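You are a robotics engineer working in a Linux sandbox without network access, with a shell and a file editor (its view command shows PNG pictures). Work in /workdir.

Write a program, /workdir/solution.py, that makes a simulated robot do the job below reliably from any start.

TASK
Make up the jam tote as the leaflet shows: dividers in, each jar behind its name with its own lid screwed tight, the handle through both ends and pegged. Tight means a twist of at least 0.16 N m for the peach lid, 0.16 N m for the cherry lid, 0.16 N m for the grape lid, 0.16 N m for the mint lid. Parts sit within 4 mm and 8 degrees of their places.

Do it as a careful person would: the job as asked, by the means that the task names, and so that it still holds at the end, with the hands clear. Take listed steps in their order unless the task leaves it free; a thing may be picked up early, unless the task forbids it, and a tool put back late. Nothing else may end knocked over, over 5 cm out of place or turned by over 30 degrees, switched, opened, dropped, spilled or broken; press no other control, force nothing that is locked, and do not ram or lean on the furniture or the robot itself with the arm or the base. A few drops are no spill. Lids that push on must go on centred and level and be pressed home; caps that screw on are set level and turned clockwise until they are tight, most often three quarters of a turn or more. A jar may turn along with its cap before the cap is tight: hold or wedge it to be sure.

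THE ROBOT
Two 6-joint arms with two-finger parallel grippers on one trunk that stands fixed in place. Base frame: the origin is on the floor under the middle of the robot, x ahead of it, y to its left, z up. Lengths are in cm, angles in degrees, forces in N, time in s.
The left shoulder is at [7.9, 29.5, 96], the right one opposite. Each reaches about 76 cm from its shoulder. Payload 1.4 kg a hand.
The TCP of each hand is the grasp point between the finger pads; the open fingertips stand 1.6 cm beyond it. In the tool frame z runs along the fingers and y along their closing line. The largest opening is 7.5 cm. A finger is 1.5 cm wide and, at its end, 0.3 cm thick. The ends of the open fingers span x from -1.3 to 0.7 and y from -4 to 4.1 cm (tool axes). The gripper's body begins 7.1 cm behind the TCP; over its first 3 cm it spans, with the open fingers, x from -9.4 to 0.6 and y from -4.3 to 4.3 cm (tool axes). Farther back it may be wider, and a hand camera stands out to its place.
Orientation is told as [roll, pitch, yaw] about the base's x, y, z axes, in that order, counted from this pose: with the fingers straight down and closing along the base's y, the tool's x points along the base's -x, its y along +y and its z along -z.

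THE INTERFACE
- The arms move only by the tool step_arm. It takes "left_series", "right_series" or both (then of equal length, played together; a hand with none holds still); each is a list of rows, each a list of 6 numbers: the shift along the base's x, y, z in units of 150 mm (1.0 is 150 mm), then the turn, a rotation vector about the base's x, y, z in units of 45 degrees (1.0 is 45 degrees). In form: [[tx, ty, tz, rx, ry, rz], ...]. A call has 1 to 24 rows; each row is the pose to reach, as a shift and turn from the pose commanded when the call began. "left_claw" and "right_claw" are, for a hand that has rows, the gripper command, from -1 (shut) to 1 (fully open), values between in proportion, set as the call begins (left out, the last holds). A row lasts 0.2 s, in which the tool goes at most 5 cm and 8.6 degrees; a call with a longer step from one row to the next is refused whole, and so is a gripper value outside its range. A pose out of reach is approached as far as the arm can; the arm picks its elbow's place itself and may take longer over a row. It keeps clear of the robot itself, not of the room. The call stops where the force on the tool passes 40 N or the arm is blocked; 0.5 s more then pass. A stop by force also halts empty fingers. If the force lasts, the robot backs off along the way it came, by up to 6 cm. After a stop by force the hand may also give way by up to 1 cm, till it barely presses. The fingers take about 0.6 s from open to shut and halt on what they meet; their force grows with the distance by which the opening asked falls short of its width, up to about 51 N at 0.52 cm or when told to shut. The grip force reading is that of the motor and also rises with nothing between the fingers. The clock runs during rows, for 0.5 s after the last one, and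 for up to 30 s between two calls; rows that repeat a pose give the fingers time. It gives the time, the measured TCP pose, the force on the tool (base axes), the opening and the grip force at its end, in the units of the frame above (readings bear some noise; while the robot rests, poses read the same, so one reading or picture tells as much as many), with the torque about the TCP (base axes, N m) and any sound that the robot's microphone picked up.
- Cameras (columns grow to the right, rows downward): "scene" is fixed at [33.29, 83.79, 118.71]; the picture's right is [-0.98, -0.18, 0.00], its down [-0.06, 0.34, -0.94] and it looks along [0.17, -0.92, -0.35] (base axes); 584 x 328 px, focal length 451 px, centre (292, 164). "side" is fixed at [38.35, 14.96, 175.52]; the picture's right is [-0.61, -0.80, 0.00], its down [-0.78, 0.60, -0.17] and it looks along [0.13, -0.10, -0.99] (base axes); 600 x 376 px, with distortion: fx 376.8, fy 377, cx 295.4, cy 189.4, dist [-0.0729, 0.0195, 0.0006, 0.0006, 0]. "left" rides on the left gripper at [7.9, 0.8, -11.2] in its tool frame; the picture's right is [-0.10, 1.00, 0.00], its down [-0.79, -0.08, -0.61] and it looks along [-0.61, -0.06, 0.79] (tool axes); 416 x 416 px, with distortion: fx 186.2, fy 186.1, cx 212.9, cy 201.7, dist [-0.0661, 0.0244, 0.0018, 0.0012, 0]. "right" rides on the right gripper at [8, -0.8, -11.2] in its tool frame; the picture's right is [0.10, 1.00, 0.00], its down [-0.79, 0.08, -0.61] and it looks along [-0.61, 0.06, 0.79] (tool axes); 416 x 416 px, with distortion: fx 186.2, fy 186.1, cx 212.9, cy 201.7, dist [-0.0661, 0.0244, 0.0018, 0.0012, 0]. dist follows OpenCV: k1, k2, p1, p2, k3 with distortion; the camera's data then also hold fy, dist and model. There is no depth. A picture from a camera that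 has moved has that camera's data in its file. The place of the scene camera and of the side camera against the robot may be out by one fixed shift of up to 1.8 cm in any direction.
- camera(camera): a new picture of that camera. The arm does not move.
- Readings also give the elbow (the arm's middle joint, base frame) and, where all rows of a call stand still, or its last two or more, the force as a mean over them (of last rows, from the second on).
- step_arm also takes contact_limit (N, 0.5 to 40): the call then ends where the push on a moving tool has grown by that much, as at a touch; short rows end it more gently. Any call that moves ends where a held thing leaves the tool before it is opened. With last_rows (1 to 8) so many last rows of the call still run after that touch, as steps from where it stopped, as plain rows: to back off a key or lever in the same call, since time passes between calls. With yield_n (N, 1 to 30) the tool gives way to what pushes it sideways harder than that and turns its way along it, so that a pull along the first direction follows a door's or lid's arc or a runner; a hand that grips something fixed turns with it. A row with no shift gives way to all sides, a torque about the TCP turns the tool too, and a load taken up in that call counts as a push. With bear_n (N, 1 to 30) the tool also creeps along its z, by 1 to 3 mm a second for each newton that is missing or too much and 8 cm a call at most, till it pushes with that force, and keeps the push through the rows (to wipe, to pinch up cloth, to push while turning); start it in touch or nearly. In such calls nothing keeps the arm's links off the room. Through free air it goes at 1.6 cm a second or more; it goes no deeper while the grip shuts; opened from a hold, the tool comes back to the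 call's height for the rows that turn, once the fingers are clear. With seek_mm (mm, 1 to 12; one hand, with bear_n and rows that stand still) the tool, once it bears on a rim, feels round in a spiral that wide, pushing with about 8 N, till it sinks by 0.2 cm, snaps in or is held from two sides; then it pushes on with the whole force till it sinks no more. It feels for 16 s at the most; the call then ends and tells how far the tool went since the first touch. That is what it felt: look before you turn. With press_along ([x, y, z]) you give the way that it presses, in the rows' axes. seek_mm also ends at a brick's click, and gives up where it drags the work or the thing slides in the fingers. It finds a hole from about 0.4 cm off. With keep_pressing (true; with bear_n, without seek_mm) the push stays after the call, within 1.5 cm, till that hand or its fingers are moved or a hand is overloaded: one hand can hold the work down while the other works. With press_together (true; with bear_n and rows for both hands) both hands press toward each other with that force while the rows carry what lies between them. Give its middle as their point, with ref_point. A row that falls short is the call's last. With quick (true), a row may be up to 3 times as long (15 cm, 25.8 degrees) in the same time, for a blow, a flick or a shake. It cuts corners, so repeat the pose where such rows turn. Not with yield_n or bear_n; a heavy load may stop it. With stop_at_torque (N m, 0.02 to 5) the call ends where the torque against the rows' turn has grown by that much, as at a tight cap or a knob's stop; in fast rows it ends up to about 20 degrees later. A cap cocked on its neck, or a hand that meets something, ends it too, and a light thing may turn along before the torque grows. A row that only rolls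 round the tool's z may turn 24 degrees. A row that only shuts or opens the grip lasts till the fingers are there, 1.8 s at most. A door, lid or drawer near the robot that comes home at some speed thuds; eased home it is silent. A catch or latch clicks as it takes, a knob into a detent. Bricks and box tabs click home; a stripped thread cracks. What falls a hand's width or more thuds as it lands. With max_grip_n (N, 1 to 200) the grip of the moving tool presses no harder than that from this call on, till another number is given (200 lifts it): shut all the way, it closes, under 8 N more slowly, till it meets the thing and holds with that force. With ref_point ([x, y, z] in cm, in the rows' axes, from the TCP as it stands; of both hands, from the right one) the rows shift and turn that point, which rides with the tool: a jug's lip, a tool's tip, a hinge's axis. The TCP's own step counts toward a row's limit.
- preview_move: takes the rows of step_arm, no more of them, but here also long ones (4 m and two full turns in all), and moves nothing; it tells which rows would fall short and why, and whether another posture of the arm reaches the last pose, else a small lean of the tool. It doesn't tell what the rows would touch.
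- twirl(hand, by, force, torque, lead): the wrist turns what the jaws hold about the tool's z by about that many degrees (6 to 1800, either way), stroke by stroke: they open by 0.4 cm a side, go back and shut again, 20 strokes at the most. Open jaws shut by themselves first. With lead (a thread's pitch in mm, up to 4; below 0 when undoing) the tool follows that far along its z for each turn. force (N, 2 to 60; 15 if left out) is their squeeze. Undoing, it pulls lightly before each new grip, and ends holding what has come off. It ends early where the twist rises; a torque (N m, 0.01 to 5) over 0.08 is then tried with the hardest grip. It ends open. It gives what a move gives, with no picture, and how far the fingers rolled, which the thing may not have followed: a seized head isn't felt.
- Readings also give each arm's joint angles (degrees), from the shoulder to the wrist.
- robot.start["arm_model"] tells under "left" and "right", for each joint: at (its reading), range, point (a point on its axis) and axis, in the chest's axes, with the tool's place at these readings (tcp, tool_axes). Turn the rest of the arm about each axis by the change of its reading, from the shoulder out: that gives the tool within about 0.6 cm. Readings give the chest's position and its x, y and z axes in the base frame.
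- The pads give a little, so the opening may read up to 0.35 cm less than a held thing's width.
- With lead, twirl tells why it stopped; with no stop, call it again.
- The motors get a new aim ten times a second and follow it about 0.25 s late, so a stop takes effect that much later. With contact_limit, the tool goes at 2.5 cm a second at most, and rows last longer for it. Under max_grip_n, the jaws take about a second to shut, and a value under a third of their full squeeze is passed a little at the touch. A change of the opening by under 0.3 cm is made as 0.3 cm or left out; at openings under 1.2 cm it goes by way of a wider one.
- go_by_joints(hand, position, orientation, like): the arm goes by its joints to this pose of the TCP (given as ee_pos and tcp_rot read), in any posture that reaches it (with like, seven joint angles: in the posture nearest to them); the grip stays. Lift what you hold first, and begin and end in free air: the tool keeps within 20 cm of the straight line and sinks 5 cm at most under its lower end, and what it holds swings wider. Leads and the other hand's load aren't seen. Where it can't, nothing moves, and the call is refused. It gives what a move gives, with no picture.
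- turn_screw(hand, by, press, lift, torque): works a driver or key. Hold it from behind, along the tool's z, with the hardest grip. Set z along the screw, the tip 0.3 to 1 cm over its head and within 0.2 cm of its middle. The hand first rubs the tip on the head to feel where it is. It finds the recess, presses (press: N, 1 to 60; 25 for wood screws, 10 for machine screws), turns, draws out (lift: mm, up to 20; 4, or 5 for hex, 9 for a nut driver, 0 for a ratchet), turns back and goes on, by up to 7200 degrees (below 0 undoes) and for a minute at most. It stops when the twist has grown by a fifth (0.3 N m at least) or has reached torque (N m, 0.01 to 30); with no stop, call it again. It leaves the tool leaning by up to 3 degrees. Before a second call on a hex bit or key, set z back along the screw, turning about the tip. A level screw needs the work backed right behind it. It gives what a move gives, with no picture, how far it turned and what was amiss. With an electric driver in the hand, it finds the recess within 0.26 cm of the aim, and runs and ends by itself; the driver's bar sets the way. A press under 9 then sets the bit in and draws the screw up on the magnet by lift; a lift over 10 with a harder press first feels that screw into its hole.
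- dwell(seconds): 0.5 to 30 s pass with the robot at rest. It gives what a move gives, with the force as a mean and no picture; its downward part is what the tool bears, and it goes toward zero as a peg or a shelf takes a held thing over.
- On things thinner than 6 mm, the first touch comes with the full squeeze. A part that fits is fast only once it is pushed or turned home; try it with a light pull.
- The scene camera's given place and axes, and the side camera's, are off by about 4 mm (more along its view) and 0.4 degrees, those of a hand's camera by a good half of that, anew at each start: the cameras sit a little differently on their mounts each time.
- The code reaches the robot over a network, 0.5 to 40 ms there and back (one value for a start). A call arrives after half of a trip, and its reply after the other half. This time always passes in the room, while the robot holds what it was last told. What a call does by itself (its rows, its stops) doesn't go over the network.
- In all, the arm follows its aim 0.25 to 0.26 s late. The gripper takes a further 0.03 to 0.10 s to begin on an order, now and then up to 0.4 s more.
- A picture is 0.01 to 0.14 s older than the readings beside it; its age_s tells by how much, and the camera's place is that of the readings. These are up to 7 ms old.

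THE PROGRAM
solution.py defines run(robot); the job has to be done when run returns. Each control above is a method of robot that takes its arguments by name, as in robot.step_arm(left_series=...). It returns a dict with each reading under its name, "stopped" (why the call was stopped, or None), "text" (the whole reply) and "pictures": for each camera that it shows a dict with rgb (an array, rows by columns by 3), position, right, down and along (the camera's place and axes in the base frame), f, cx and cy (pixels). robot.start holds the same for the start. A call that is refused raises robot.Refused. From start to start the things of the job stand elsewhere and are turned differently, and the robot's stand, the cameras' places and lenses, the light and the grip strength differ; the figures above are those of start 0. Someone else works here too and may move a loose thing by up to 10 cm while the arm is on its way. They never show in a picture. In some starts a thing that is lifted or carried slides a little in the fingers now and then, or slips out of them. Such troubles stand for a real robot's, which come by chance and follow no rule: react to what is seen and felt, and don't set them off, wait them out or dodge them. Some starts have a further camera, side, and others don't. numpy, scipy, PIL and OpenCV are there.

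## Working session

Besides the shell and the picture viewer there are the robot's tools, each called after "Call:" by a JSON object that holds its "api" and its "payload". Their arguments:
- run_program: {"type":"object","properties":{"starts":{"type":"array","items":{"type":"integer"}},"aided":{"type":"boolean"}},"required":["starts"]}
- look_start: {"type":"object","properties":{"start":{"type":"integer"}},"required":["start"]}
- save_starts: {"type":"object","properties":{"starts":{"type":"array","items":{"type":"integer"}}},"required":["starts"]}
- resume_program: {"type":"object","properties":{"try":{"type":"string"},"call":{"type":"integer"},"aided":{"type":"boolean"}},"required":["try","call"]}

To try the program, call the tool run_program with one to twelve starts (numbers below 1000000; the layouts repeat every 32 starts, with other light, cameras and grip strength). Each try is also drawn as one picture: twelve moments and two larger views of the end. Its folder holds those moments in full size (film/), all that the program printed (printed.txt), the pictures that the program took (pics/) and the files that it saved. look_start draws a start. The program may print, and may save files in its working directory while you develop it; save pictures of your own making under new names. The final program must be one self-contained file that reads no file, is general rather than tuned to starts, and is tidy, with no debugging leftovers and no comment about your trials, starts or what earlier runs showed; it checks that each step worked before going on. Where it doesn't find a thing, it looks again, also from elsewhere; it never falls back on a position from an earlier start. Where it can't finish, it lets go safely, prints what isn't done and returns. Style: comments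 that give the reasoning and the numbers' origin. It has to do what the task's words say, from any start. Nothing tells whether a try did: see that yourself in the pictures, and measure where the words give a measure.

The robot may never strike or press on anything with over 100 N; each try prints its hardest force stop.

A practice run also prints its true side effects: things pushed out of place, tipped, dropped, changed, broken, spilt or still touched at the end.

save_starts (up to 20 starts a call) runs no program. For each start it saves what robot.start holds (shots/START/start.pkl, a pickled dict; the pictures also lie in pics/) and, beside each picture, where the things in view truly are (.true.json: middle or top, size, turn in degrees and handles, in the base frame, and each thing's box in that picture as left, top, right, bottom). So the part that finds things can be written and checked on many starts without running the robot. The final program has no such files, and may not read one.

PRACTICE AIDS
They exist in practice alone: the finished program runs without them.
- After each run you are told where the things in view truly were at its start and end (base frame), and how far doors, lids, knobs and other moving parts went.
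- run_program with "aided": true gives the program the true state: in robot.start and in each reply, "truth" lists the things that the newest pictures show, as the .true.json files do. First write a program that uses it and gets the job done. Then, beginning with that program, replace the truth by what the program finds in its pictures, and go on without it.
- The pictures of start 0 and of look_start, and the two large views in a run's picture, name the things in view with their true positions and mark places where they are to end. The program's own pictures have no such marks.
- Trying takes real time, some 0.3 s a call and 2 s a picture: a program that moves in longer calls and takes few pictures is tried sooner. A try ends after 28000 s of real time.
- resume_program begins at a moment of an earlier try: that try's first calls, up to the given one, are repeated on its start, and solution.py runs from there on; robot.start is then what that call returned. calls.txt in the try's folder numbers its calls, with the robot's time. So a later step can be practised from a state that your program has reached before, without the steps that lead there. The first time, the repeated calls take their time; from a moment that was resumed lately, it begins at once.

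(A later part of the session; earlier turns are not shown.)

```bash
cd /workdir; cat src/10_math.py src/20_shapes.py src/30_things.py
```

```text
import collections
import itertools

import cv2
import numpy as np
from scipy.spatial.distance import cdist
from scipy.spatial.transform import Rotation

# ---------------------------------------------------------------- poses
# Lengths are in cm. A pose is a 4 x 4 matrix; a twist is (shift, rotation vector in radians).

EX, EY, EZ = np.eye(3)
FINGERS_DOWN = np.diag([-1.0, 1.0, -1.0])  # the tool's axes at roll = pitch = yaw = 0
DEG = np.pi / 180


def unit(v):
    v = np.asarray(v, float)
    return v / (np.linalg.norm(v, axis=-1, keepdims=True) + 1e-12)


def norm(v):
    return float(np.linalg.norm(v))


def turn(axis, degrees):
    """Rotation matrix about a unit axis."""
    x, y, z = axis
    c, s = np.cos(degrees * DEG), np.sin(degrees * DEG)
    k = 1 - c
    return np.array([[c + x * x * k, x * y * k - z * s, x * z * k + y * s],
                     [y * x * k + z * s, c + y * y * k, y * z * k - x * s],
                     [z * x * k - y * s, z * y * k + x * s, c + z * z * k]])


def exp_rot(v):
    return turn(unit(v), norm(v) / DEG)


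def log_rot(R):
    v = np.array([R[2, 1] - R[1, 2], R[0, 2] - R[2, 0], R[1, 0] - R[0, 1]]) / 2
    s, c = norm(v), (np.trace(R) - 1) / 2
    if s < 1e-6:
        return v if c > 0 else Rotation.from_matrix(R).as_rotvec()
    return v / s * np.arctan2(s, c)


def pose(p=(0, 0, 0), R=None):
    T = np.eye(4)
    T[:3, 3] = p
    if R is not None:
        T[:3, :3] = R
    return T


def inv(T):
    return pose(-T[:3, :3].T @ T[:3, 3], T[:3, :3].T)


def apply(T, points):
    return np.asarray(points, float) @ T[:3, :3].T + T[:3, 3]


def shifted(T, shift):
    return pose(shift) @ T


def about(point, R):
    """The motion that turns by R about a point."""
    return pose(point - R @ point, R)


def twist(A, B):
    """The twist that takes pose A to pose B."""
    return np.r_[B[:3, 3] - A[:3, 3], log_rot(B[:3, :3] @ A[:3, :3].T)]


def twisted(T, x):
    return pose(T[:3, 3] + x[:3], exp_rot(x[3:]) @ T[:3, :3])


def square(R):
    """The rotation nearest to a matrix of rounded figures."""
    u, _, v = np.linalg.svd(R)
    return u @ v


def angle(a, b):
    return float(np.arccos(np.clip(unit(a) @ unit(b), -1, 1))) / DEG


def heading(v):
    return float(np.arctan2(v[1], v[0])) / DEG


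def wrap(degrees, period=360):
    return (degrees + period / 2) % period - period / 2


def align(a, b):
    """The smallest rotation that takes direction a to direction b."""
    return turn(unit(np.cross(a, b)), angle(a, b))


def flat(x, y, yaw=0.0, z=0.0):
    return pose((x, y, z), turn(EZ, yaw))


# ---------------------------------------------------------------- shapes
# Every thing is modelled as a few convex solids. They serve to predict the edges that a camera
# sees, to tell what hides what, and to keep the arm clear.

# Colours as (log red/green, log blue/green), which light and shade change little.
COLOURS = {"board": (-0.24, 0.27), "wood": (0.24, -0.48), "walnut": (0.40, -0.17),
           "peg": (0.08, -0.17), "table": (0.04, -0.12), "grey": (0.02, 0.02),
           "peach": (0.52, -0.80), "cherry": (1.10, 0.05), "grape": (0.42, 0.78),
           "mint": (-0.62, -0.55), "peach jam": (0.48, -0.95), "cherry jam": (0.95, 0.05),
           "grape jam": (0.32, 0.50), "mint jam": (-0.45, -0.85), "unknown": (0, 0)}
MATERIAL = {name: i for i, name in enumerate(COLOURS)}
CHROMA = np.array(list(COLOURS.values()), np.float32)
UNKNOWN = MATERIAL["unknown"]
EDGE_STEP = 0.12  # between edge samples: under 2 px at the nearest working distance


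class Shape:
    def __init__(self):
        self.solids, self.points, self.tangents, self.cones, self.corners = [], [], [], [], []

    def line(self, a, b):
        n = max(1, int(norm(b - a) / EDGE_STEP + 0.37))
        self.points.append(a + np.outer((np.arange(n) + 0.5) / n, b - a))
        self.tangents.append(np.tile(unit(b - a), (n, 1)))

    def loft(self, A, B, material, edges=True):
        """The convex solid between two outlines with equally many corners."""
        A, B = np.array(A, float), np.array(B, float)
        A1, B1 = np.roll(A, -1, 0), np.roll(B, -1, 0)
        normals = unit(np.vstack([np.cross(A, A1).sum(0), np.cross(B, B1).sum(0),
                                  np.cross(B1 - A, B - A1)]))
        corners = np.vstack([A, B])
        on_face = np.vstack([A[:1], B[:1], A])
        normals *= np.sign(((on_face - corners.mean(0)) * normals).sum(1))[:, None]
        self.solids.append((normals, (corners @ normals.T).max(0), MATERIAL[material]))
        self.corners.append(corners)
        if edges:
            for a, b in zip(np.vstack([A, B, A]), np.vstack([A1, B1, B])):
                self.line(a, b)
        return self

    def box(self, x, y, z, material, edges=True):
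        ring = [(x[0], y[0]), (x[1], y[0]), (x[1], y[1]), (x[0], y[1])]
        return self.loft(*[[(a, b, c) for a, b in ring] for c in z], material, edges)

    def plate(self, outline, y, material, edges=True):
        """An outline in x and z, extruded along y."""
        return self.loft(*[[(a, b, c) for a, c in outline] for b in y], material, edges)

    def circle(self, radius, z, at=(0, 0)):
        a = np.linspace(0, 2 * np.pi, int(2 * np.pi * radius / EDGE_STEP + 0.37), endpoint=False)
        self.points.append(np.c_[at[0] + radius * np.cos(a), at[1] + radius * np.sin(a), np.full_like(a, z)])
        self.tangents.append(np.c_[-np.sin(a), np.cos(a), 0 * a])

    def lathe(self, profile, material, edges=True, at=(0, 0)):
        """A round solid about z from (radius, z) pairs."""
        a = np.arange(24) * np.pi / 12
        ring = lambda r, z: np.c_[at[0] + r * np.cos(a), at[1] + r * np.sin(a), np.full(24, z)]
        for low, high in zip(profile, profile[1:]):
            self.loft(ring(*low), ring(*high), material, False)
            if edges:
                self.cones.append(low + high)
        for r, z in profile if edges else ():
            self.circle(r, z)
        return self

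    def done(self):
        most = max(len(s[1]) for s in self.solids)
        self.normals = np.array([np.resize(s[0], (most, 3)) for s in self.solids], np.float32)
        self.offsets = np.array([np.resize(s[1], most) for s in self.solids], np.float32)
        self.materials = np.array([s[2] for s in self.solids])
        self.points = np.vstack(self.points + [np.zeros((0, 3))])
        self.tangents = np.vstack(self.tangents + [np.zeros((0, 3))])
        self.low = np.array([c.min(0) for c in self.corners])
        self.high = np.array([c.max(0) for c in self.corners])
        self.middle = (self.low.min(0) + self.high.max(0)) / 2
        self.radius = norm(self.high.max(0) - self.middle)
        return self

    def edges(self, eye):
        """Edge samples and their directions, with the outlines of round solids as seen from eye."""
        points, tangents = [self.points], [self.tangents]
        for r0, z0, r1, z1 in self.cones:
            touch = (r0 + (r1 - r0) / (z1 - z0) * (eye[2] - z0)) / (np.hypot(*eye[:2]) + 1e-9)
            n = max(1, int((z1 - z0) / EDGE_STEP + 0.37))
            for side in (-1, 1) if abs(touch) < 1 else ():
                a = np.arctan2(eye[1], eye[0]) + side * np.arccos(touch)
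                out = np.array([np.cos(a), np.sin(a), 0])
                low, high = r0 * out + z0 * EZ, r1 * out + z1 * EZ
                points.append(low + np.outer((np.arange(n) + 0.5) / n, high - low))
                tangents.append(np.tile(unit(high - low), (n, 1)))
        return np.vstack(points), np.vstack(tangents)

    def cast(self, eye, rays):
        """For rays from eye: the distance to the first hit (inf for none), its material and normal."""
        far = np.full(len(rays), np.inf)
        material, normal = np.full(len(rays), UNKNOWN), np.zeros((len(rays), 3))
        rays = rays.astype(np.float32)
        for normals, offsets, kind, low, high in zip(self.normals, self.offsets, self.materials,
                                                     self.low, self.high):
            to, size = (low + high) / 2 - eye, norm(high - low) / 2
            slack = to @ to - size * size
            near = np.flatnonzero(rays @ to > np.sqrt(slack)) if slack > 0 else np.arange(len(rays))
            if not len(near):
                continue
            slope = rays[near] @ normals.T
            slope[np.abs(slope) < 1e-9] = 1e-9
            t = (offsets - normals @ eye).astype(np.float32) / slope
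            entries = np.where(slope < 0, t, -np.inf)
            face = entries.argmax(1)
            entry = entries[np.arange(len(near)), face]
            hit = (entry > 0) & (entry < np.where(slope > 0, t, np.inf).min(1)) & (entry < far[near])
            k = near[hit]
            far[k], material[k], normal[k] = entry[hit], kind, normals[face[hit]]
        return far, material, normal

    def distance(self, points, reach):
        """How far points lie outside the shape, a little short of the truth off its corners.
        Points farther off than their reach may read as infinitely far."""
        far = np.full(len(points), np.inf)
        near = np.flatnonzero(box_distance(points, self.low.min(0), self.high.max(0)) < reach)
        for normals, offsets, low, high in zip(self.normals, self.offsets, self.low, self.high) if len(near) else ():
            boxed = box_distance(points[near], low, high)
            close = boxed < reach[near]
            k = near[close]
            far[k] = np.minimum(far[k], np.maximum((points[k] @ normals.T - offsets).max(1), boxed[close]))
        return far


def box_distance(points, low, high):
    out = np.maximum(low - points, points - high)
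    beyond = np.maximum(out, 0)
    return np.sqrt((beyond * beyond).sum(1)) + np.minimum(out.max(1), 0)


def pm(half):
    return -half, half


# ---------------------------------------------------------------- the kit
# Sizes were measured in close-up pictures. Each part's origin is the middle of its underside
# (the bar's is its centre); the tote's long side is its y, and its names face -x.

FLAVOURS = ("peach", "cherry", "grape", "mint")  # along the name plates, from +y to -y
CELL_Y = dict(zip(FLAVOURS, (7.95, 2.65, -2.65, -7.95)))
SLOT_Y = (5.3, -5.3)
FLOOR_Z, WALL_Z, POST_Z = 0.6, 3.8, 12.6
POST_IN, POST_OUT = 10.4, 11.2
HOLE_Z = 10.7  # middle of the posts' holes, which are 0.1 wider than the bar on each side
BAR_HALF = np.array([0.7, 13.7, 0.6])
PEG_Y = 11.95  # the bar's peg holes
JAR_R, JAR_H, LID_R, LID_H = 2.2, 5.2, 2.3, 1.2
HEAD_R, SHAFT_R, SHAFT_H, PEG_H = 0.65, 0.25, 1.8, 3.3
DIVIDER_HALF, DIVIDER_T, DIVIDER_H = 2.8, 0.4, 3.2


def tote_shape():
    s = Shape().box(pm(2.45), pm(POST_IN), (0, FLOOR_Z), "wood")
    s.box(pm(2.45), pm(0.2), (FLOOR_Z, WALL_Z), "wood")
    for k in (-1, 1):
        end = (k * POST_IN, k * POST_OUT)
        s.plate([(-3.25, 0), (3.25, 0), (3.25, WALL_Z), (1.8, 5), (-1.8, 5), (-3.25, WALL_Z)], end, "wood")
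        for z in ((5, HOLE_Z - 0.7), (HOLE_Z + 0.7, POST_Z)):
            s.box(pm(1.8), end, z, "wood")
        for x in ((-1.8, -0.8), (0.8, 1.8)):
            s.box(x, end, (HOLE_Z - 0.7, HOLE_Z + 0.7), "wood")
        s.box((k * 2.88, k * 3.25), pm(POST_IN), (0, WALL_Z), "wood")
        for y in ((-POST_IN, -5.6), pm(5.0), (5.6, POST_IN)):  # the slots lie between these
            s.box((k * 2.45, k * 2.88), y, (FLOOR_Z, WALL_Z), "wood")
    for flavour, y in zip(FLAVOURS, (7.8, 2.6, -2.6, -7.8)):
        s.box((-3.26, -3.25), (y - 2.35, y + 2.35), (0.87, 3.06), flavour)
    return s.done()


def board_shape():
    """The board, origin on its top, with the peg block, the divider stands and the bar's rests."""
    s = Shape().box(pm(16.93), pm(26.43), (-0.8, 0), "board")
    s.box((-11.7, -9.3), (-9.6, -2.4), (0, 2.0), "wood")
    for y, k in itertools.product((2.5, 7.5), (-1, 1)):
        s.box((-12.5, -8.5), (y + k * 0.42, y + k * 0.8), (0, 0.97), "board")
    for y in (-12.5, 4.5):
        s.box((9.8, 13.2), (y - 0.5, y + 0.5), (0, 1.2), "board")
    return s.done()


def bar_shape():
    ring = lambda w, y, h: [(-w, y, -h), (w, y, -h), (w, y, h), (-w, y, h)]
    w, tip, h = BAR_HALF
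    s = Shape().loft(ring(w, 0.55 - tip, h), ring(w, tip - 0.55, h), "walnut")
    for k in (-1, 1):
        s.loft(ring(w, k * (tip - 0.55), h), ring(w - 0.2, k * tip, h - 0.2), "walnut")
        for z in (-h, h):
            s.lathe([(0.34, z - 0.003), (0.34, z + 0.003)], "unknown", False, (0, k * PEG_Y))
            s.circle(0.34, z, (0, k * PEG_Y))
    return s.done()


def jar_shape(flavour):
    """What shows of a jar: the glass is too faint, so the jam inside and the label's borders."""
    s = Shape().lathe([(1.86, 0.4), (1.99, 0.8), (1.99, 3.35), (1.65, 4.42)], flavour + " jam")
    s.lathe([(JAR_R, 1.45), (JAR_R, 2.75)], "unknown", False)
    s.circle(JAR_R, 1.45)
    s.circle(JAR_R, 2.75)
    return s.done()


TOTE, BOARD, BAR = tote_shape(), board_shape(), bar_shape()
DIVIDER = Shape().box(pm(DIVIDER_HALF), pm(DIVIDER_T / 2), (0, DIVIDER_H), "walnut").done()
PEG = Shape().lathe([(SHAFT_R, 0), (SHAFT_R, SHAFT_H)], "peg").lathe([(0.645, SHAFT_H), (0.645, 3.23)], "peg").done()
JARS = {f: jar_shape(f) for f in FLAVOURS}
GLASS = Shape().lathe([(JAR_R, 0), (JAR_R, 3.65), (1.95, 4.2), (1.95, JAR_H)], "unknown").done()
LIDS = {f: Shape().lathe([(2.26, 0), (2.26, LID_H)], f).done() for f in FLAVOURS}

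# ---------------------------------------------------------------- the gripper
# A finger's sections, measured with the other hand's camera: tool z, back edge x, and the inner
# and outer face's y beyond the pad. Its front edge, toward the camera, is straight.

FINGER_FRONT = 0.63
FINGER_SECTIONS = np.array([(1.45, -0.48, 0.0, 0.31), (0.2, -1.62, 0.0, 0.53), (-1.2, -2.87, 0.08, 0.76),
                            (-2.8, -4.29, 0.17, 1.41), (-4.3, -6.01, 0.26, 2.03), (-5.5, -8.67, 0.33, 2.51)])
WIDEST = 7.5


def finger_shape(k):
    s = Shape()
    rings = [[(back, k * inner, z), (FINGER_FRONT, k * inner, z), (FINGER_FRONT, k * outer, z), (back, k * outer, z)]
             for z, back, inner, outer in FINGER_SECTIONS]
    for a, b in zip(rings, rings[1:]):
        s.loft(a, b, "grey")
    return s.done()


def finger_balls():
    """Balls (x, y, z, radius) that fill the finger on the +y side; points mark its edges."""
    balls = []
    for z in (1.55, 1.2, 0.8, 0.4, 0.0, -0.5, -1.1, -1.8, -2.6, -3.5, -4.5, -5.5, -6.4):
        back, inner, outer = (np.interp(-z, -FINGER_SECTIONS[:, 0], c) for c in FINGER_SECTIONS.T[1:])
        r = (outer - inner) / 2 * (z < 1.5)
        n = int((FINGER_FRONT - back - 2 * r) / (0.3 + r)) + 2
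        balls += [(x, (inner + outer) / 2, z, r) for x in np.linspace(back + r, FINGER_FRONT - r, n)]
        balls += [(x, outer, z, 0) for x in (back, FINGER_FRONT)]
    return np.array(balls)


FINGERS = {k: finger_shape(k) for k in (-1, 1)}
PALM = Shape().box((-9.4, 0.8), pm(6.5), (-9, -5.52), "grey").box((-7.4, -1.4), pm(3), (-20, -9), "grey").done()
FINGER_BALLS = finger_balls()
# The body (as the robot's description gives it), its motor, and the camera on its stalk.
BODY_BALLS = np.array([(x, y, -8.4, 1.9) for x in np.linspace(-8, -0.8, 4) for y in np.linspace(-3.1, 3.1, 4)]
                      + [(-4.4, 0, z, 3.3) for z in (-11, -14, -17)]
                      + [(x, 0, -11 - 0.2 * x, 1.0) for x in (0, 2, 4, 6)] + [(9.6, 0, -12.7, 2.4)])


def hand_balls(gap):
    finger = FINGER_BALLS + (0, gap / 2, 0, 0)
    return np.vstack([finger, finger * (1, -1, 1, 1), BODY_BALLS])
```

```bash
cd /workdir; cat src/50_kinematics.py src/60_arm.py
```

```text
# ---------------------------------------------------------------- kinematics
# Joint angles here are geometric, in degrees: azimuth, the three pitches (positive downward),
# wrist yaw and roll. All functions take one pose or a stack of them.


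def turns(axis, degrees):
    """A stack of rotations about base axis 0, 1 or 2."""
    c, s = np.cos(np.multiply(degrees, DEG)), np.sin(np.multiply(degrees, DEG))
    R = np.zeros(np.shape(c) + (3, 3))
    i, j = (axis + 1) % 3, (axis + 2) % 3
    R[..., axis, axis], R[..., i, i], R[..., j, j], R[..., i, j], R[..., j, i] = 1, c, c, -s, s
    return R


def poses(p, R):
    T = np.zeros(np.broadcast_shapes(np.shape(p)[:-1], R.shape[:-2]) + (4, 4))
    T[..., :3, :3], T[..., :3, 3], T[..., 3, 3] = R, p, 1
    return T


def aimed(course, tilt, lean=0.0):
    """Tool axes with the fingers tilted from straight down toward a course, then leant to its left."""
    return turns(2, course) @ turns(1, np.negative(tilt)) @ turns(0, lean) @ FINGERS_DOWN


class Kinematics:
    """The arm as its motors see it; lengths and limits come from the robot's own model."""

    def __init__(self, start, side):
        model = start["arm_model"][side]
        chest = pose(start["chest position"], square(np.array(start["chest axes"]).T))
        used = [i for i, (low, high) in enumerate(model["range"]) if high > low]
        points = apply(chest, np.array(model["point"])[used])
        axes = np.array(model["axis"])[used] @ chest[:3, :3].T
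        tool = chest @ pose(model["tcp"], square(np.array(model["tool_axes"]).T))
        wrist = points[5] + axes[5] * ((points[4] - points[5]) @ axes[5])  # where the last two axes meet
        self.base = np.r_[points[0, :2], points[1, 2]]
        self.lengths = np.linalg.norm(np.diff([self.base, *points[1:4], wrist], axis=0), axis=1)
        self.tip = -apply(inv(tool), wrist)
        here = self.solve(tool)[0]
        sense = np.sign((self.chain(here)[2] * axes).sum(1))
        travel = np.array(model["range"])[used] - np.array(model["at"])[used, None]
        self.low, self.high = np.sort(here[:, None] + sense[:, None] * travel).T
        self.low[2] = 26  # a straighter elbow follows its commands poorly

    def chain(self, q):
        """The tool's pose, and a point on and the direction of each joint axis."""
        q = np.asarray(q, float)
        plane = turns(2, q[..., 0])
        out, across = plane[..., 0], plane[..., 1]
        pitch = np.cumsum(q[..., 1:4], -1)
        points = [self.base + 0 * out, self.base + self.lengths[0] * out]
        for i in range(3):
            p = pitch[..., i, None] * DEG
            points.append(points[-1] + self.lengths[i + 1] * (np.cos(p) * out - np.sin(p) * EZ))
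        wrist = plane @ turns(1, pitch[..., 2] + 90)
        R = wrist @ turns(0, q[..., 4]) @ turns(2, q[..., 5])
        axes = [plane[..., 2], across, across, across, wrist[..., 0], R[..., 2]]
        return poses(points[-1] + R @ self.tip, R), np.stack(points + points[-1:], -2), np.stack(axes, -2)

    def pose(self, q):
        return self.chain(q)[0]

    def jacobian(self, q):
        """The tool's twist per degree of each joint."""
        T, points, axes = self.chain(q)
        return np.c_[np.cross(axes, T[:3, 3] - points), axes].T * DEG

    def solve(self, T):
        """Joint angles for a pose, elbow up, and by how many cm it lies out of reach."""
        R = T[..., :3, :3]
        wrist = T[..., :3, 3] - R @ self.tip - self.base
        azimuth = np.arctan2(wrist[..., 1], wrist[..., 0]) / DEG
        local = turns(2, -azimuth) @ R
        pitch = np.arctan2(local[..., 0, 2], local[..., 2, 2]) % (2 * np.pi) - np.pi / 2
        rest = turns(1, -pitch / DEG - 90) @ local
        offset, upper, fore, last = self.lengths
        out = np.hypot(wrist[..., 0], wrist[..., 1]) - offset - last * np.cos(pitch)
        down = -wrist[..., 2] - last * np.sin(pitch)
        span = np.hypot(out, down)
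        elbow = np.arccos(np.clip((span ** 2 - upper ** 2 - fore ** 2) / (2 * upper * fore), -1, 1))
        shoulder = np.arctan2(down, out) - np.arctan2(fore * np.sin(elbow), upper + fore * np.cos(elbow))
        q = np.stack([azimuth * DEG, shoulder, elbow, pitch - shoulder - elbow,
                      np.arctan2(-rest[..., 1, 2], rest[..., 2, 2]),
                      np.arctan2(-rest[..., 0, 1], rest[..., 0, 0])], -1) / DEG
        return q, np.maximum(span - upper - fore, 0)

    def leeway(self, q):
        """Degrees to the nearest joint limit."""
        return np.minimum(q - self.low, self.high - q).min(-1)

    def gravity(self, q):
        """The torque (N m) that the arm's weight puts on each joint, from rough link masses."""
        _, P, A = self.chain(q)
        links = ((1, 1.5, (P[..., 1, :] + P[..., 2, :]) / 2), (2, 1.0, (P[..., 2, :] + P[..., 3, :]) / 2),
                 (3, 0.8, P[..., 4, :]), (5, 0.8, P[..., 5, :] + 7 * A[..., 5, :]))
        return sum((np.arange(6) <= last) * kg * 0.0981 * (np.cross(EZ, centre[..., None, :] - P) * A).sum(-1)
                   for last, kg, centre in links)


# ---------------------------------------------------------------- the arms
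# Two things are learnt on the way: where the hand truly is for given readings (from pictures), and
# by how much each joint trails its command (from readings). The first guesses are typical values
# measured on this kind of arm.

STIFFNESS = np.array([80, 80, 80, 10, 10, 10]) * DEG  # N m per degree of lag
PLAY = np.array([0.21, 0.06, 0.04, 0.04, 0.1, 0.05])  # degrees by which a link trails its motor
ROW_UNITS = np.array([15] * 3 + [45 * DEG] * 3)
WRIST = np.array([0, 0, 0, 1, 1, 1], bool)


class Trouble(Exception):
    """A step did not work out."""


class Filter:
    """A Kalman filter, from (name, first guess, sigma) blocks."""

    def __init__(self, *blocks):
        self.sigma = np.concatenate([sigma for _, _, sigma in blocks]).astype(float)
        self.x = np.concatenate([np.broadcast_to(x, len(sigma)) for _, x, sigma in blocks]).astype(float)
        self.P = np.diag(self.sigma ** 2)
        ends = np.cumsum([len(sigma) for _, _, sigma in blocks])
        self.at = {name: slice(end - len(sigma), end) for (name, _, sigma), end in zip(blocks, ends)}

    def __getitem__(self, name):
        return self.x[self.at[name]]

    def fade(self, name, keep):
        """Forgets part of a block that holds only nearby."""
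        k = np.ones(len(self.x))
        k[self.at[name]] = keep
        self.x *= k
        self.P = k[:, None] * self.P * k + np.diag((1 - k * k) * self.sigma ** 2)

    def observe(self, H, value, noise):
        S = H @ self.P @ H.T + noise
        miss = value - H @ self.x
        S += np.diag(np.maximum((miss / 2.5) ** 2 - np.diag(S), 0))  # outliers count for less
        gain = np.linalg.solve(S, H @ self.P).T
        self.x += gain @ miss
        self.P -= gain @ H @ self.P


class Arm:
    """One arm in the world frame, which is the board's. q holds the links' angles as read."""

    def __init__(self, robot, side):
        self.robot, self.side, self.sign = robot, side, 1 if side == "left" else -1
        self.base = np.eye(4)  # the robot's base in the world, set once the board is found
        self.kin = Kinematics(robot.start, side)
        self.other = self.held = None
        self.shut = False
        self.pinch = 0.0, 200  # the opening and the force with which the held thing was taken
        self.errors = Filter(("offset", 0, [2.5] * 6), ("sag", (0, 0.02, 0.07, 0.31, 0.7, 0), (0.01, 0.03, 0.04, 0.1, 0.2, 0.01)),
                             ("local", 0, (0.06, 0.05, 0.06, 0.12, 0.12, 0.12)),
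                             ("base", 0, [1.0] * 3 + [0.7 * DEG] * 3), ("tool", 0, [0.08] * 3 + [0.15 * DEG] * 3))
        self.lags = Filter(("weight", 0, (0.01, 0.02, 0.03, 0.1, 0.1, 0.01)),
                           ("friction", (0.45, 0.6, 0.7, 0.95, 0.8, 0.88) + PLAY, (0.1, 0.25, 0.25, 0.2, 0.15, 0.1)),
                           ("payload", 0, [0.5]), ("load", (0, 0.1, 0.1, 0.15, 0, 0), (0.01, 0.02, 0.04, 0.08, 0.01, 0.01)),
                           ("rising", 0, (0.08, 0.15, 0.18, 0.18, 0.14, 0.14)), ("falling", 0, (0.08, 0.15, 0.18, 0.18, 0.14, 0.14)))
        self.command = self.tool_in(robot.start)
        self.q = self.kin.solve(self.command)[0]
        self.way = np.zeros(6)  # each joint's last direction
        self.adrift = True  # the commanded pose is not known exactly
        self.lens = Picture(robot.start["pictures"][side])
        self.mount = inv(self.command) @ self.lens.told  # the camera in the tool frame
        self.read(robot.start)

    def tool_in(self, reply):
        R = Rotation.from_euler("xyz", reply[self.side + "_tcp_rot"], degrees=True).as_matrix()
        return pose(reply[self.side + "_ee_pos"], R @ FINGERS_DOWN)

    def read(self, reply):
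        self.gap, self.angles = reply[self.side + "_finger_gap"], reply[self.side + "_joint angles"]
        self.force, self.torque = (np.array(reply[self.side + name]) for name in ("_ft_force", "_wrist_torque"))
        motors = self.kin.solve(self.tool_in(reply))[0]
        q = motors - PLAY * np.clip((self.kin.solve(self.command)[0] - motors) / 0.4, -1, 1)
        moved = np.abs(q - self.q)
        self.errors.fade("local", np.exp(-moved.sum() / 80))
        for name in ("rising", "falling"):
            self.lags.fade(name, np.exp(-moved / 25 - moved.sum() / 400))
        self.q = q

    # -- where the hand truly is

    def ends(self):
        """The robot's base in the world, and the true tool in the nominal one."""
        base, tool = self.errors["base"], self.errors["tool"]
        return (self.base @ shifted(about(self.kin.base, exp_rot(base[3:])), base[:3]),
                pose(tool[:3], exp_rot(tool[3:])))

    def bend(self, q):
        return self.errors["offset"] + self.errors["local"] + self.errors["sag"] * self.kin.gravity(q)

    def chain(self, q):
        """The true tool pose, joint places and joint axes for readings q."""
        base, tool = self.ends()
        T, points, axes = self.kin.chain(q + self.bend(q))
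        return base @ T @ tool, apply(base, points), axes @ base[:3, :3].T

    def pose(self, q):
        return self.chain(q)[0]

    @property
    def T(self):
        return self.pose(self.q)

    def solve(self, T):
        """The readings at which the tool is truly at T, and their leeway to the limits."""
        base, tool = self.ends()
        true, short = self.kin.solve(inv(base) @ T @ inv(tool))
        q = true - self.bend(true - self.bend(true))
        return q, np.where(short > 0, -1.0, self.kin.leeway(q))

    def jacobian(self, q):
        return both(self.ends()[0]) @ self.kin.jacobian(q + self.bend(q))

    def doubt(self):
        """The hand's pose as an unknown for a match."""
        J, T = self.jacobian(self.q), self.T
        base = both(self.base)
        base[:3, 3:] = np.cross(self.base[:3, :3].T, T[:3, 3] - apply(self.ends()[0], self.kin.base)).T
        H = np.hstack([J, J * self.kin.gravity(self.q), J, base, both(T)])
        spread = np.linalg.cholesky(H @ self.errors.P @ H.T + np.diag([0.015] * 3 + [0.03 * DEG] * 3) ** 2)
        free = Free(T[:3, 3], spread)
        free.gain = self.errors.P @ np.linalg.solve(spread, H).T
        return free

    def learn(self, free):
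        """Takes over what a match found out about the hand's pose."""
        found = free.motion() @ self.T
        left = np.linalg.solve(free.spread, np.linalg.solve(free.spread, free.cov).T)
        step = free.gain @ free.z
        self.errors.x += step
        self.errors.P += np.diag((0.05 * step) ** 2) - free.gain @ (np.eye(6) - left) @ free.gain.T
        # The rest is a bending under load or the error of linearising, and holds only here.
        self.errors["local"][:] += np.linalg.solve(self.jacobian(self.q), twist(self.T, found))

    # -- moving

    def lag_terms(self, q, way):
        weight = self.kin.gravity(q)
        per_newton = self.kin.jacobian(q)[2] * 0.01 / DEG / STIFFNESS * (self.held is not None)
        return np.column_stack([np.diag(weight), np.diag(way), per_newton, np.diag(way * np.abs(weight)),
                                np.diag(way > 0), np.diag(way < 0)])

    def lag(self, q, way):
        return self.lag_terms(q, way) @ self.lags.x

    def noise(self, q):
        """The covariance with which moving joints miss their aims. The controller's own error is in
        the tool's pose, so a straight elbow magnifies it in the joints."""
        spread = np.linalg.solve(self.kin.jacobian(q), np.diag([0.05] * 3 + [0.09 * DEG] * 3))
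        return spread @ spread.T + np.diag([0.04, 0.06, 0.06, 0.08, 0.08, 0.08]) ** 2

    def anchor(self):
        """Rows count from the commanded pose, which no reading tells after a stop. A move by joints
        to where the arm rests makes it known again."""
        command = self.kin.pose(self.q + self.lag(self.q, np.zeros(6)))
        angles = Rotation.from_matrix(command[:3, :3] @ FINGERS_DOWN).as_euler("xyz", degrees=True)
        try:
            self.reply = self.robot.go_by_joints(hand=self.side, position=command[:3, 3].tolist(),
                                                 orientation=angles.tolist(), like=list(self.angles))
        except self.robot.Refused:
            return
        self.command, self.way, self.adrift = command, np.zeros(6), bool(self.reply["stopped"])
        self.read(self.reply)

    def send(self, commands, **options):
        """Plays commanded joint angles, with rows put in wherever a step would be too long."""
        path, last = [], self.kin.solve(self.command)[0]
        for c in commands:
            step = twist(self.kin.pose(last), self.kin.pose(c))
            n = int(max(norm(step[:3]) / 4.4, norm(step[3:]) / (7.5 * DEG), np.abs(c - last).max() / 9)) + 1
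            path += list(self.kin.pose(np.linspace(last, c, n + 1)[1:]))
            last = c
        while path:
            part, path = path[:24], path[24:]
            rows = [(twist(self.command, T) / ROW_UNITS).tolist() for T in part]
            try:
                reply = self.robot.step_arm(**{self.side + "_series": rows}, **options)
            except self.robot.Refused as reason:
                raise Trouble(f"a move was refused: {reason}")
            self.command = part[-1]
            lost = reply["stopped"] or "out of reach" in reply["text"]
            if lost:  # the controller now aims at about where the hand is
                self.command, self.adrift = self.tool_in(reply), True
            self.read(reply)
            self.other.read(reply)
            if lost:
                break
        self.reply = reply
        return not lost

    def follow(self, path, push=None, joints=None, free=True, hold=1, **options):
        """Moves through joint angles, each command leading by the joint's lag. `push` is a wrench
        (N, N m) to exert, or one for each row; `joints` are those that may move, and `free` says
        that the hand meets nothing, so that the lags can be learnt."""
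        if self.adrift:
            self.anchor()
        start, resting = self.q, self.kin.solve(self.command)[0]
        pushes = np.broadcast_to(0 if push is None else push, (len(path), 6)) * [0.01, 0.01, 0.01, 1, 1, 1] / DEG
        path = np.vstack([start, path])
        moves = np.ptp(path, axis=0) > 0.08 if joints is None else joints
        way, turned, commands = self.way.copy(), start.copy(), []
        for before, q, wrench in zip(path, path[1:], pushes):
            now = np.where(moves & (np.abs(q - before) > 1e-3), np.sign(q - before), way)
            turned = np.where(now != way, before, turned)
            way = now
            lead = self.lag(q, way) + self.jacobian(q).T @ wrench * (1 / STIFFNESS + self.errors["sag"])
            for at in (q,) if commands else (before, q):  # the first row takes up the slack
                commands.append(np.where(moves | (push is not None), at + lead, resting))
        done = self.send(commands + commands[-1:] * hold, **options)
        self.way = way
        if self.held and (self.reply["stopped"] or self.gap < 0.6 * self.pinch[0]):
            raise Trouble(f"the move with the {self.held.name} went wrong: {self.reply['stopped'] or 'it slipped out'}")
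        went = (self.q - turned) * way
        k = moves & (went > 0.7)
        if free and push is None and k.any() and not self.adrift:
            self.lags.observe(self.lag_terms(self.q, way)[k], (commands[-1] - self.q)[k], self.noise(self.q)[np.ix_(k, k)])
        return done

    def line(self, goal, step=1.0, point=(0, 0, 0)):
        """Joint angles along which a point of the tool goes straight to where the goal pose has it."""
        shift = pose(point)
        start = self.T @ shift
        x = twist(start, goal @ shift)
        n = int(max(norm(x[:3]) / step, norm(x[3:]) / (3 * step * DEG)) + 1.5)
        q, leeway = self.solve(np.array([twisted(start, u * x) @ inv(shift) for u in eased(n)]))
        if leeway.min() < 0:
            raise Trouble("a straight move is out of reach")
        return q

    def grip(self, gap, force=200, rows=4):
        """Opens to a gap, or shuts with a limited force when the gap is 0."""
        here, self.shut = self.kin.solve(self.command)[0], gap == 0
        self.send([here] * rows, max_grip_n=force, **{self.side + "_claw": 2 * gap / WIDEST - 1})

    def picture(self):
        return Picture(self.robot.camera(camera=self.side)["pictures"][self.side])


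def eased(n):
    """n shares of a way, from the first step to the end, that start and stop gently."""
    u = np.arange(1, n + 1) / n
    return 1 - (1 - u) ** 2.3 * (1 + 1.6 * u)


def both(T):
    """Turns a twist by a pose's rotation."""
    return np.kron(np.eye(2), T[:3, :3])
```

```bash
cd /workdir; cat src/70_world.py src/75_paths.py
```

```text
# ---------------------------------------------------------------- what lies where

BOARD_HEIGHT = 74.8  # of its top above the floor; the match with the pictures settles the rest
GRID = 0.3  # cm per cell of the maps in which things are searched for


class Thing:
    """A loose part. It rides on its parent: the tote, a jar, the bar, a hand, or nothing."""

    def __init__(self, name, shape, colour, yaws, solid=None):
        self.name, self.shape, self.colour, self.yaws, self.solid = name, shape, colour, yaws, solid or shape
        self.parent = self.local = self.rest = None  # rest: how it lay before it was taken
        self.support = 0.0, 0
        self.last = None  # where it was when it got lost
        self.astray = False  # it did not show where it should
        self.turned, self.firm, self.tight = 0.0, 0.0, False  # of a lid: degrees in all, and against its seat

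    @property
    def T(self):
        return self.parent.T @ self.local if self.parent else self.local

    def put(self, T, parent=None, cm=(0.3, 0.3, 0.02), degrees=(0.2, 0.2, 3)):
        """Sets its pose, and how unsure that is along and about its own axes."""
        self.parent, self.local = parent, inv(parent.T) @ T if parent else T
        self.play = np.r_[cm, np.multiply(degrees, DEG)]
        self.play[5] *= 1 if len(self.yaws) > 1 else 0.01  # a round thing's turn does not show
        self.cov, self.astray = np.diag(self.play ** 2), False

    def lose(self):
        self.last, self.parent, self.local = self.T, None, None

    def disturb(self, share=1.0):
        self.cov = self.cov + np.diag((share * self.play) ** 2)

    def rides_on(self, what):
        return self.parent is what or isinstance(self.parent, Thing) and self.parent.rides_on(what)

    def doubt(self, wide):
        return Free(self.T[:3, 3], both(self.T) @ np.linalg.cholesky(self.cov + np.diag((wide * self.play) ** 2)))


def colour_map(views, colour, z, xs, ys, scene=()):
    """A map of how much the plane at height z looks like a colour, averaged over the views.
    Cells that no view shows, being out of frame or behind the scene, read as undecided."""
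    points = np.stack(np.broadcast_arrays(xs[None], ys[:, None], z), -1).reshape(-1, 3)
    total, weight = np.full(len(points), 0.03), np.full(len(points), 0.15)
    for picture, camera, hands in views:
        local = apply(inv(camera), points)
        pixels = picture.project(local)
        seen = picture.inside(pixels)
        hidden = cast(list(scene) + hands, camera, unit(local[seen]))[0] < np.linalg.norm(local[seen], axis=1) - 0.2
        seen[seen] = ~hidden
        tint = chroma(picture.colours(pixels.reshape(len(ys), -1, 2))).reshape(-1, 2)
        total += seen * likeness(tint, CHROMA[MATERIAL[colour]])
        weight += seen
    return (total / weight).reshape(len(ys), -1).astype(np.float32)


def best_places(image, xs, ys, shape, attitude, yaws, count):
    """The (merit, pose) at which a shape's outline, seen from above, is best filled in a colour map."""
    step, found = xs[1] - xs[0], []
    n = int((shape.radius * 2 + 1.5) / step)
    for yaw in yaws:
        T = flat(0, 0, yaw) @ attitude
        corners = apply(T, np.vstack(shape.corners))[:, :2]
        outline = cv2.convexHull(np.rint(8 * (corners / step + n)).astype(np.int32))
        inner = cv2.fillConvexPoly(np.zeros((2 * n + 1,) * 2, np.float32), outline, 1, shift=3)
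        ring = cv2.dilate(inner, np.ones((9, 9))) - cv2.dilate(inner, np.ones((3, 3)))
        merit = cv2.filter2D(image, -1, inner / inner.sum() - 0.9 * ring / ring.sum(), borderType=cv2.BORDER_REPLICATE)
        peaks = np.argwhere(merit == cv2.dilate(merit, np.ones((7, 7))))
        for i, j in peaks[np.argsort(-merit[tuple(peaks.T)])[:count]]:
            found.append((float(merit[i, j]), shifted(T, (xs[j], ys[i], 0))))
    best = []
    for merit, T in sorted(found, key=lambda f: -f[0]):
        if all(norm(apply(T, shape.middle) - apply(U, shape.middle)) > 1.5 for _, U in best):
            best.append((merit, T))
    return best[:count]


def find_board(pictures):
    """The board's pose in the base frame, to a centimetre or two, from its blue."""
    views = [(p, p.told, []) for p in pictures]
    xs, ys = np.arange(25, 100, 0.8), np.arange(-60, 60, 0.8)
    image = colour_map(views, "board", BOARD_HEIGHT, xs, ys)
    return best_places(image, xs, ys, BOARD, pose((0, 0, BOARD_HEIGHT)), np.arange(-30, 31, 2), 1)[0][1]


def hand_shapes(gap):
    return [(FINGERS[k], pose((0, k * gap / 2, 0))) for k in (-1, 1)] + [(PALM, np.eye(4))]


class World:
    def __init__(self, robot):
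        self.robot = robot
        self.arms = self.left, self.right = Arm(robot, "left"), Arm(robot, "right")
        self.left.other, self.right.other = self.right, self.left
        self.tote = Thing("tote", TOTE, "wood", np.arange(-60, 61, 6))
        self.bar = Thing("handle", BAR, "walnut", np.arange(-90, 90, 3))
        self.dividers = [Thing("divider", DIVIDER, "walnut", np.arange(-90, 90, 15)) for _ in SLOT_Y]
        self.pegs = [Thing("peg", PEG, "peg", [0]) for _ in range(2)]
        self.jars = {f: Thing(f + " jar", JARS[f], f + " jam", [0], GLASS) for f in FLAVOURS}
        self.lids = {f: Thing(f + " lid", LIDS[f], f, [0]) for f in FLAVOURS}
        self.things = [self.tote, self.bar, *self.jars.values(), *self.lids.values(), *self.dividers, *self.pegs]
        self.views = []  # recent pictures, with their cameras' true poses and the hands in them

    @property
    def known(self):
        return [t for t in self.things if t.local is not None]

    def shapes(self, skip=()):
        return [(BOARD, np.eye(4))] + [(t.shape, t.T) for t in self.known if t not in skip]

    def hands(self):
        return [(shape, arm.T @ T) for arm in self.arms for shape, T in hand_shapes(arm.gap)]

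    def compare(self, arms, pictures, focus, wide):
        """Matches pictures with the model, the loose things in `focus` being `wide` times less sure."""
        doubts = {arm: arm.doubt() for arm in self.arms}
        doubts.update({t: t.doubt(wide * (t in focus and not isinstance(t.parent, Thing))) for t in self.known})
        chain = lambda owner: (chain(getattr(owner, "parent", None)) + [doubts[owner]]) if owner else []
        things = [Placed(t.shape, t.T, chain(t), t) for t in self.known]
        hands = [Placed(shape, a.T @ T, chain(a), measure=False) for a in self.arms for shape, T in hand_shapes(a.gap)]
        match = Match([(Placed(picture, arm.T @ arm.mount, chain(arm)), [Placed(BOARD, np.eye(4)), *things, *hands])
                       for arm, picture in zip(arms, pictures)])
        for arm in arms:
            match.search([doubts[arm]], 2.5 if wide > 3 else 1.0)
        for thing in focus:
            match.search([doubts[thing]])
        return match.refine(), doubts, sorted(things, key=lambda placed: len(placed.chain))

    def look(self, *arms, focus=()):
        """Takes a picture with each arm's camera and brings hands and things into line with it.
        Things in `focus` are searched for, more widely if they do not show. False if nothing fits."""
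        pictures = [arm.picture() for arm in arms]
        for thing in self.known:
            thing.disturb(0.15)
        best, best_merit = None, -np.inf
        for wide in (0, 2, 5):
            trial = self.compare(arms, pictures, focus, wide)
            fits = [trial[0].support(view=k) for k in range(len(arms))]
            shares = [share for share, count in fits + [trial[0].support(t) for t in focus] if count >= 12]
            if all(share > 0.4 and count > 40 for share, count in fits):
                if sum(shares) > best_merit + 0.1:  # a wider search has to fit clearly better
                    best, best_merit = trial, sum(shares)
                if min(shares) > 0.47:
                    break
        if best is None:
            return False
        self.match, doubts, things = best
        for arm in self.arms:
            arm.learn(doubts[arm])
        for placed in things:
            thing, T = placed.name, placed.T
            thing.local = inv(thing.parent.T) @ T if thing.parent else T
            thing.cov = both(T).T @ doubts[thing].cov @ both(T)
            thing.support = self.match.support(thing)
            if thing.support[1] >= 25:
                thing.astray = thing.support[0] < 0.2
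        self.views = self.views[-5:] + [(picture, arm.T @ arm.mount, self.hands()) for arm, picture in zip(arms, pictures)]
        return True

    def align_camera(self, arm, pictures):
        """Corrects a camera's place on its hand from where the open fingers show."""
        free = Free(arm.mount[:3, 3], np.diag([0.2] * 3 + [0.2 * DEG] * 3))
        hand = [Placed(shape, T, measure=shape is not PALM) for shape, T in hand_shapes(arm.gap)]
        match = Match([(Placed(picture, arm.mount, [free]), hand) for picture in pictures])
        match.search()
        if match.refine().support()[0] > 0.3:
            arm.mount = free.motion() @ arm.mount

    # -- finding things

    def attitudes(self, thing):
        """The ways in which a thing may rest on the board."""
        if thing in self.pegs:  # a lying peg rests on its head
            return [np.eye(4), pose((-2, 0, HEAD_R), turn(EY, 90))]
        return [pose((0, 0, BAR_HALF[2]))] if thing is self.bar else [np.eye(4)]

    def holders(self, thing):
        """The places on the board that are made for a thing."""
        if thing in self.pegs:
            return [pose((-10.5, y, 0.2)) for y in (-3.8, -8.2)]
        if thing in self.dividers:
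            return [pose((-10.5, y, 0)) for y in (7.5, 2.5)]
        return [pose((11.5, -4, 1.8))] if thing is self.bar else []

    def fit(self, thing, T, views, cm, degrees):
        """Matches a thing near a pose. Gives the share of its edges found, their number, and the pose."""
        upright = T[2, 2] > 0.7
        lean = 5 if thing in self.pegs and upright else 0.3
        yaw = 0.01 if upright and len(thing.yaws) == 1 else degrees
        free = Free(apply(T, thing.shape.middle), np.diag([cm, cm, 0.03, lean * DEG, lean * DEG, yaw * DEG]))
        placed = Placed(thing.shape, T, [free], thing)
        rest = self.shapes([t for t in self.things if t is thing or t.rides_on(thing)])
        match = Match([(Placed(picture, camera), [placed] + [Placed(*s, measure=False) for s in rest + hands])
                       for picture, camera, hands in views])
        match.search()
        return (*match.refine().support(), placed.T)

    def find(self, thing, views):
        """Searches the views for a thing and takes the best place if its edges are there."""
        xs, ys = np.arange(-24, 22, GRID), np.arange(-36, 36, GRID)
        others = [t for t in self.things if t is thing or t.rides_on(thing)]
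        guesses = [(T, 0.3, 3) for T in self.holders(thing)]
        for attitude in self.attitudes(thing):
            z = min(apply(attitude, thing.shape.middle + EZ * (thing in self.pegs))[2], 2.6)
            image = colour_map(views, thing.colour, z, xs, ys, self.shapes(others))
            yaws = thing.yaws if attitude[2, 2] > 0.7 else np.arange(0, 360, 30)
            guesses += [(T, 0.6, 2 * (yaws[-1] - yaws[0]) / len(yaws) / 2)
                        for merit, T in best_places(image, xs, ys, thing.shape, attitude, yaws, 4) if merit > 0.12]
        best, best_merit = None, 0.43  # true places score 0.55 to 0.85, false ones up to 0.35
        inside = np.array([c.mean(0) for c in thing.solid.corners])
        for T, cm, degrees in guesses:
            if (np.abs(T[:2, 3]) > BOARD.high[0, :2]).any():
                T = shifted(T, BOARD.low[0, 2] * EZ)  # on the table beside the board
            share, count, T = self.fit(thing, T, views, cm, degrees)
            points = apply(T, inside)
            taken = any((t.solid.distance(apply(inv(t.T), points), np.ones(len(points))) < 0.1).any()
                        for t in self.known if t not in others)
            merit = share * count / (count + 8)
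            if merit > best_merit and not taken:
                best, best_merit = T, merit
            if best_merit > 0.65:
                break
        if best is not None:
            thing.put(best)
        return best is not None


# ---------------------------------------------------------------- keeping clear

RNG = np.random.default_rng(1)
ROOM = 1.3  # clearance on the way, where the hand strays by up to a centimetre
NO_BALLS = np.zeros((0, 4))


def load_balls(thing, grip):
    """A thing's edges as points in the frame of the tool that holds it with `grip` (thing in tool)."""
    points = thing.solid.points[::7]
    return np.c_[apply(grip, points), np.zeros(len(points))]


def arm_balls(arm, q, balls):
    """Hand balls (tool frame) and balls along the links in the world, for a stack of joint angles."""
    T, joints, axes = arm.chain(np.atleast_2d(q))
    hand = balls[:, :3] @ T[:, :3, :3].transpose(0, 2, 1) + T[:, None, :3, 3]
    shoulder, elbow, pitch, wrist = joints[:, 1:5].transpose(1, 0, 2)
    # The forearm starts 6 cm above the elbow, and the yaw motor stands out 10 cm from the wrist.
    crook = elbow + 6 * unit(np.cross(pitch - elbow, axes[:, 2]))
    links = [np.linspace(a, b, n, axis=1) for a, b, n in (((shoulder + elbow) / 2, elbow, 4), (crook, pitch, 7),
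                                                         (wrist, wrist - 6.5 * axes[:, 4], 3))]
    return np.concatenate([hand, *links], 1), np.r_[balls[:, 3], np.full(14, 3.7)]


def own_balls(arm, gap=None, coarse=False):
    balls = hand_balls(arm.gap if gap is None else gap)
    if coarse:
        balls = np.vstack([balls[:-len(BODY_BALLS):3], BODY_BALLS])
    return np.vstack([balls, load_balls(arm.held, arm.held.local)]) if arm.held else balls


def clearances(world, arm, q, balls, skip=(), others=None, reach=2.5):
    """The distance (up to `reach`) from each ball of an arm to everything else, for a stack of joint
    angles. `others` are joint angles of the other arm to keep clear of instead of its present ones."""
    points, radii = arm_balls(arm, q, balls)
    count, points = len(points), points.reshape(-1, 3)
    radii = np.tile(radii, count)
    x, y, z = points.T
    # Off the board nothing is modelled, so stay high: the leaflet leans behind it, a heap of cloth
    # may lie on its left, and the robot's stand is in front.
    far = np.minimum.reduce([np.maximum(z + 0.8, -21 - x), 0.89 * (18.5 - x) + 0.45 * z,
                             np.maximum.reduce([33 - np.abs(y), z - np.where(y > 0, 10.5, 2), -12 - x]), x + 56])
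    solids = [(BOARD, np.eye(4))] + [(t.solid, t.T) for t in world.known if t not in skip and not t.rides_on(arm)]
    low = np.flatnonzero(z - radii < max(apply(T, s.middle)[2] + s.radius for s, T in solids[1:] or solids) + reach)
    for shape, T in solids:
        far[low] = np.minimum(far[low], shape.distance(apply(inv(T), points[low]), radii[low] + reach))
    if others is None or len(others):
        centres, sizes = arm_balls(arm.other, arm.other.q if others is None else others, own_balls(arm.other, coarse=True))
        sizes, centres = np.tile(sizes, len(centres)) + 1.5, centres.reshape(-1, 3)
        near = np.flatnonzero(box_distance(points, centres.min(0), centres.max(0)) < radii + sizes.max() + reach)
        far[near] = np.minimum(far[near], (cdist(points[near], centres) - sizes).min(1))
    return np.minimum((far - radii).reshape(count, -1), reach)


def clearance(*args, **options):
    return clearances(*args, **options).min(1)


def span(arm, a, b):
    """About how far the farthest part of the hand goes between two postures."""
    A, B = arm.pose(a), arm.pose(b)
    return max(norm(B[:3, 3] - A[:3, 3]), 0.3 * np.abs(b - a).max(), 15 * norm(twist(A, B)[3:]))


def standoff(world, arm, T, balls, skip=()):
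    """A pose in the open from which the tool can go straight to T."""
    back = -T[:3, 2] * (1, 1, 0)
    shifts = np.array([(side[0], side[1], up) for up in (2, 3.5, 6, 9) for side in
                       [(0, 0), *(k * unit(back)[:2] for k in (1.5, 3)), (1.5, 0), (-1.5, 0), (0, 1.5), (0, -1.5)]])
    shares = np.linspace(0, 1, 8) ** 1.5
    q, leeway = arm.solve(poses(T[:3, 3] + shifts[:, None] * shares[:, None], T[:3, :3]))
    each = clearances(world, arm, q.reshape(-1, 6), balls, skip, reach=ROOM + 0.3).reshape(*leeway.shape, -1)
    clear = each.min(2)
    # No part of the hand should pass a thing closer than it ends up to anything.
    squeeze = np.maximum(np.minimum(each[:, :1], 0.7) - each, 0).max((1, 2))
    merit = (clear[:, -1] - 2 * squeeze + 3 * np.minimum(clear - clear[:, :1], 0).min(1) + np.minimum(clear, 0.8).mean(1)
             - np.abs(shifts) @ (0.1, 0.1, 0.02) - 9 * (leeway.min(1) < 1))
    return shifted(T, shifts[merit.argmax()])


def route(world, arm, goal):
    """Postures to pass on the way to a goal: none, one or two, each leg straight in the joints."""
    balls, start = own_balls(arm, coarse=True), arm.q
    ends = clearance(world, arm, np.array([start, goal]), balls)
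    checked = {}

    def free(a, b):
        if (a, b) not in checked:
            q = np.linspace(nodes[a], nodes[b], int(span(arm, nodes[a], nodes[b]) / 1.2) + 3)
            # Next to a tight start or goal the full room cannot be asked for.
            need = np.minimum.reduce([np.full(len(q), ROOM)] + [
                room - 0.15 + 0.1 * np.abs(q - end).max(1) for room, end in zip(ends, (start, goal))])
            checked[a, b] = (clearance(world, arm, q, balls, reach=ROOM + 0.1) > need - 1e-6).all()
        return checked[a, b]

    nodes = [start, goal]
    if free(0, 1):
        return [goal]
    for width in (1.0, 2.0, 3.0):
        shares = RNG.choice([0, 0, 0.25, 0.5, 0.75, 1, 1], 70)[:, None]
        T = arm.pose(start + shares * (goal - start) + RNG.normal(size=(70, 6)) * 4 * (width - 1))
        T[:, :3, 3] += RNG.normal(size=(70, 3)) * (1.5 * width) + np.outer(RNG.uniform(2, 8 + 6 * width, 70), (-0.3, 0, 1))
        q, leeway = arm.solve(T)
        q = q[leeway > 3]
        nodes += list(q[clearance(world, arm, q, balls) > ROOM + 0.3]) if len(q) else []
        places = np.hstack([arm.pose(np.array(nodes))[:, :3, 3], 0.2 * np.array(nodes)])
        d = cdist(places, places)
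        cost = d[0][:, None] + d + d[1][None] + 3 * (d > 0)
        budget = len(checked) + 160
        for a, b in zip(*np.unravel_index(np.argsort(cost, None), cost.shape)):
            if min(a, b) > 1 and free(0, a) and free(b, 1) and (a == b or free(a, b)):
                return [nodes[i] for i in dict.fromkeys((a, b, 1))]
            if len(checked) > budget:
                break
    raise Trouble(f"no free way for the {arm.side} arm")


def swing(arm, postures, pace=2.6):
    """Moves straight in the joints from posture to posture."""
    path, last = [], arm.q
    for q in postures:
        path += list(last + np.outer(eased(int(span(arm, last, q) / pace) + 2), q - last))
        last = q
    if not arm.follow(path, hold=2):
        raise Trouble(f"the {arm.side} arm was stopped: {arm.reply['stopped']}")


def withdraw(world, arm):
    """Takes the hand out into the open, if it is close to something."""
    balls = own_balls(arm)
    if clearance(world, arm, arm.q, balls)[0] < ROOM:
        arm.follow(arm.line(standoff(world, arm, arm.T, balls)), free=False)


def travel(world, arm, T):
    """Takes the tool to a pose in the open."""
    goal, leeway = arm.solve(T)
    if leeway < 0:
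        raise Trouble(f"out of the {arm.side} arm's reach")
    withdraw(world, arm)
    swing(arm, route(world, arm, goal))
```

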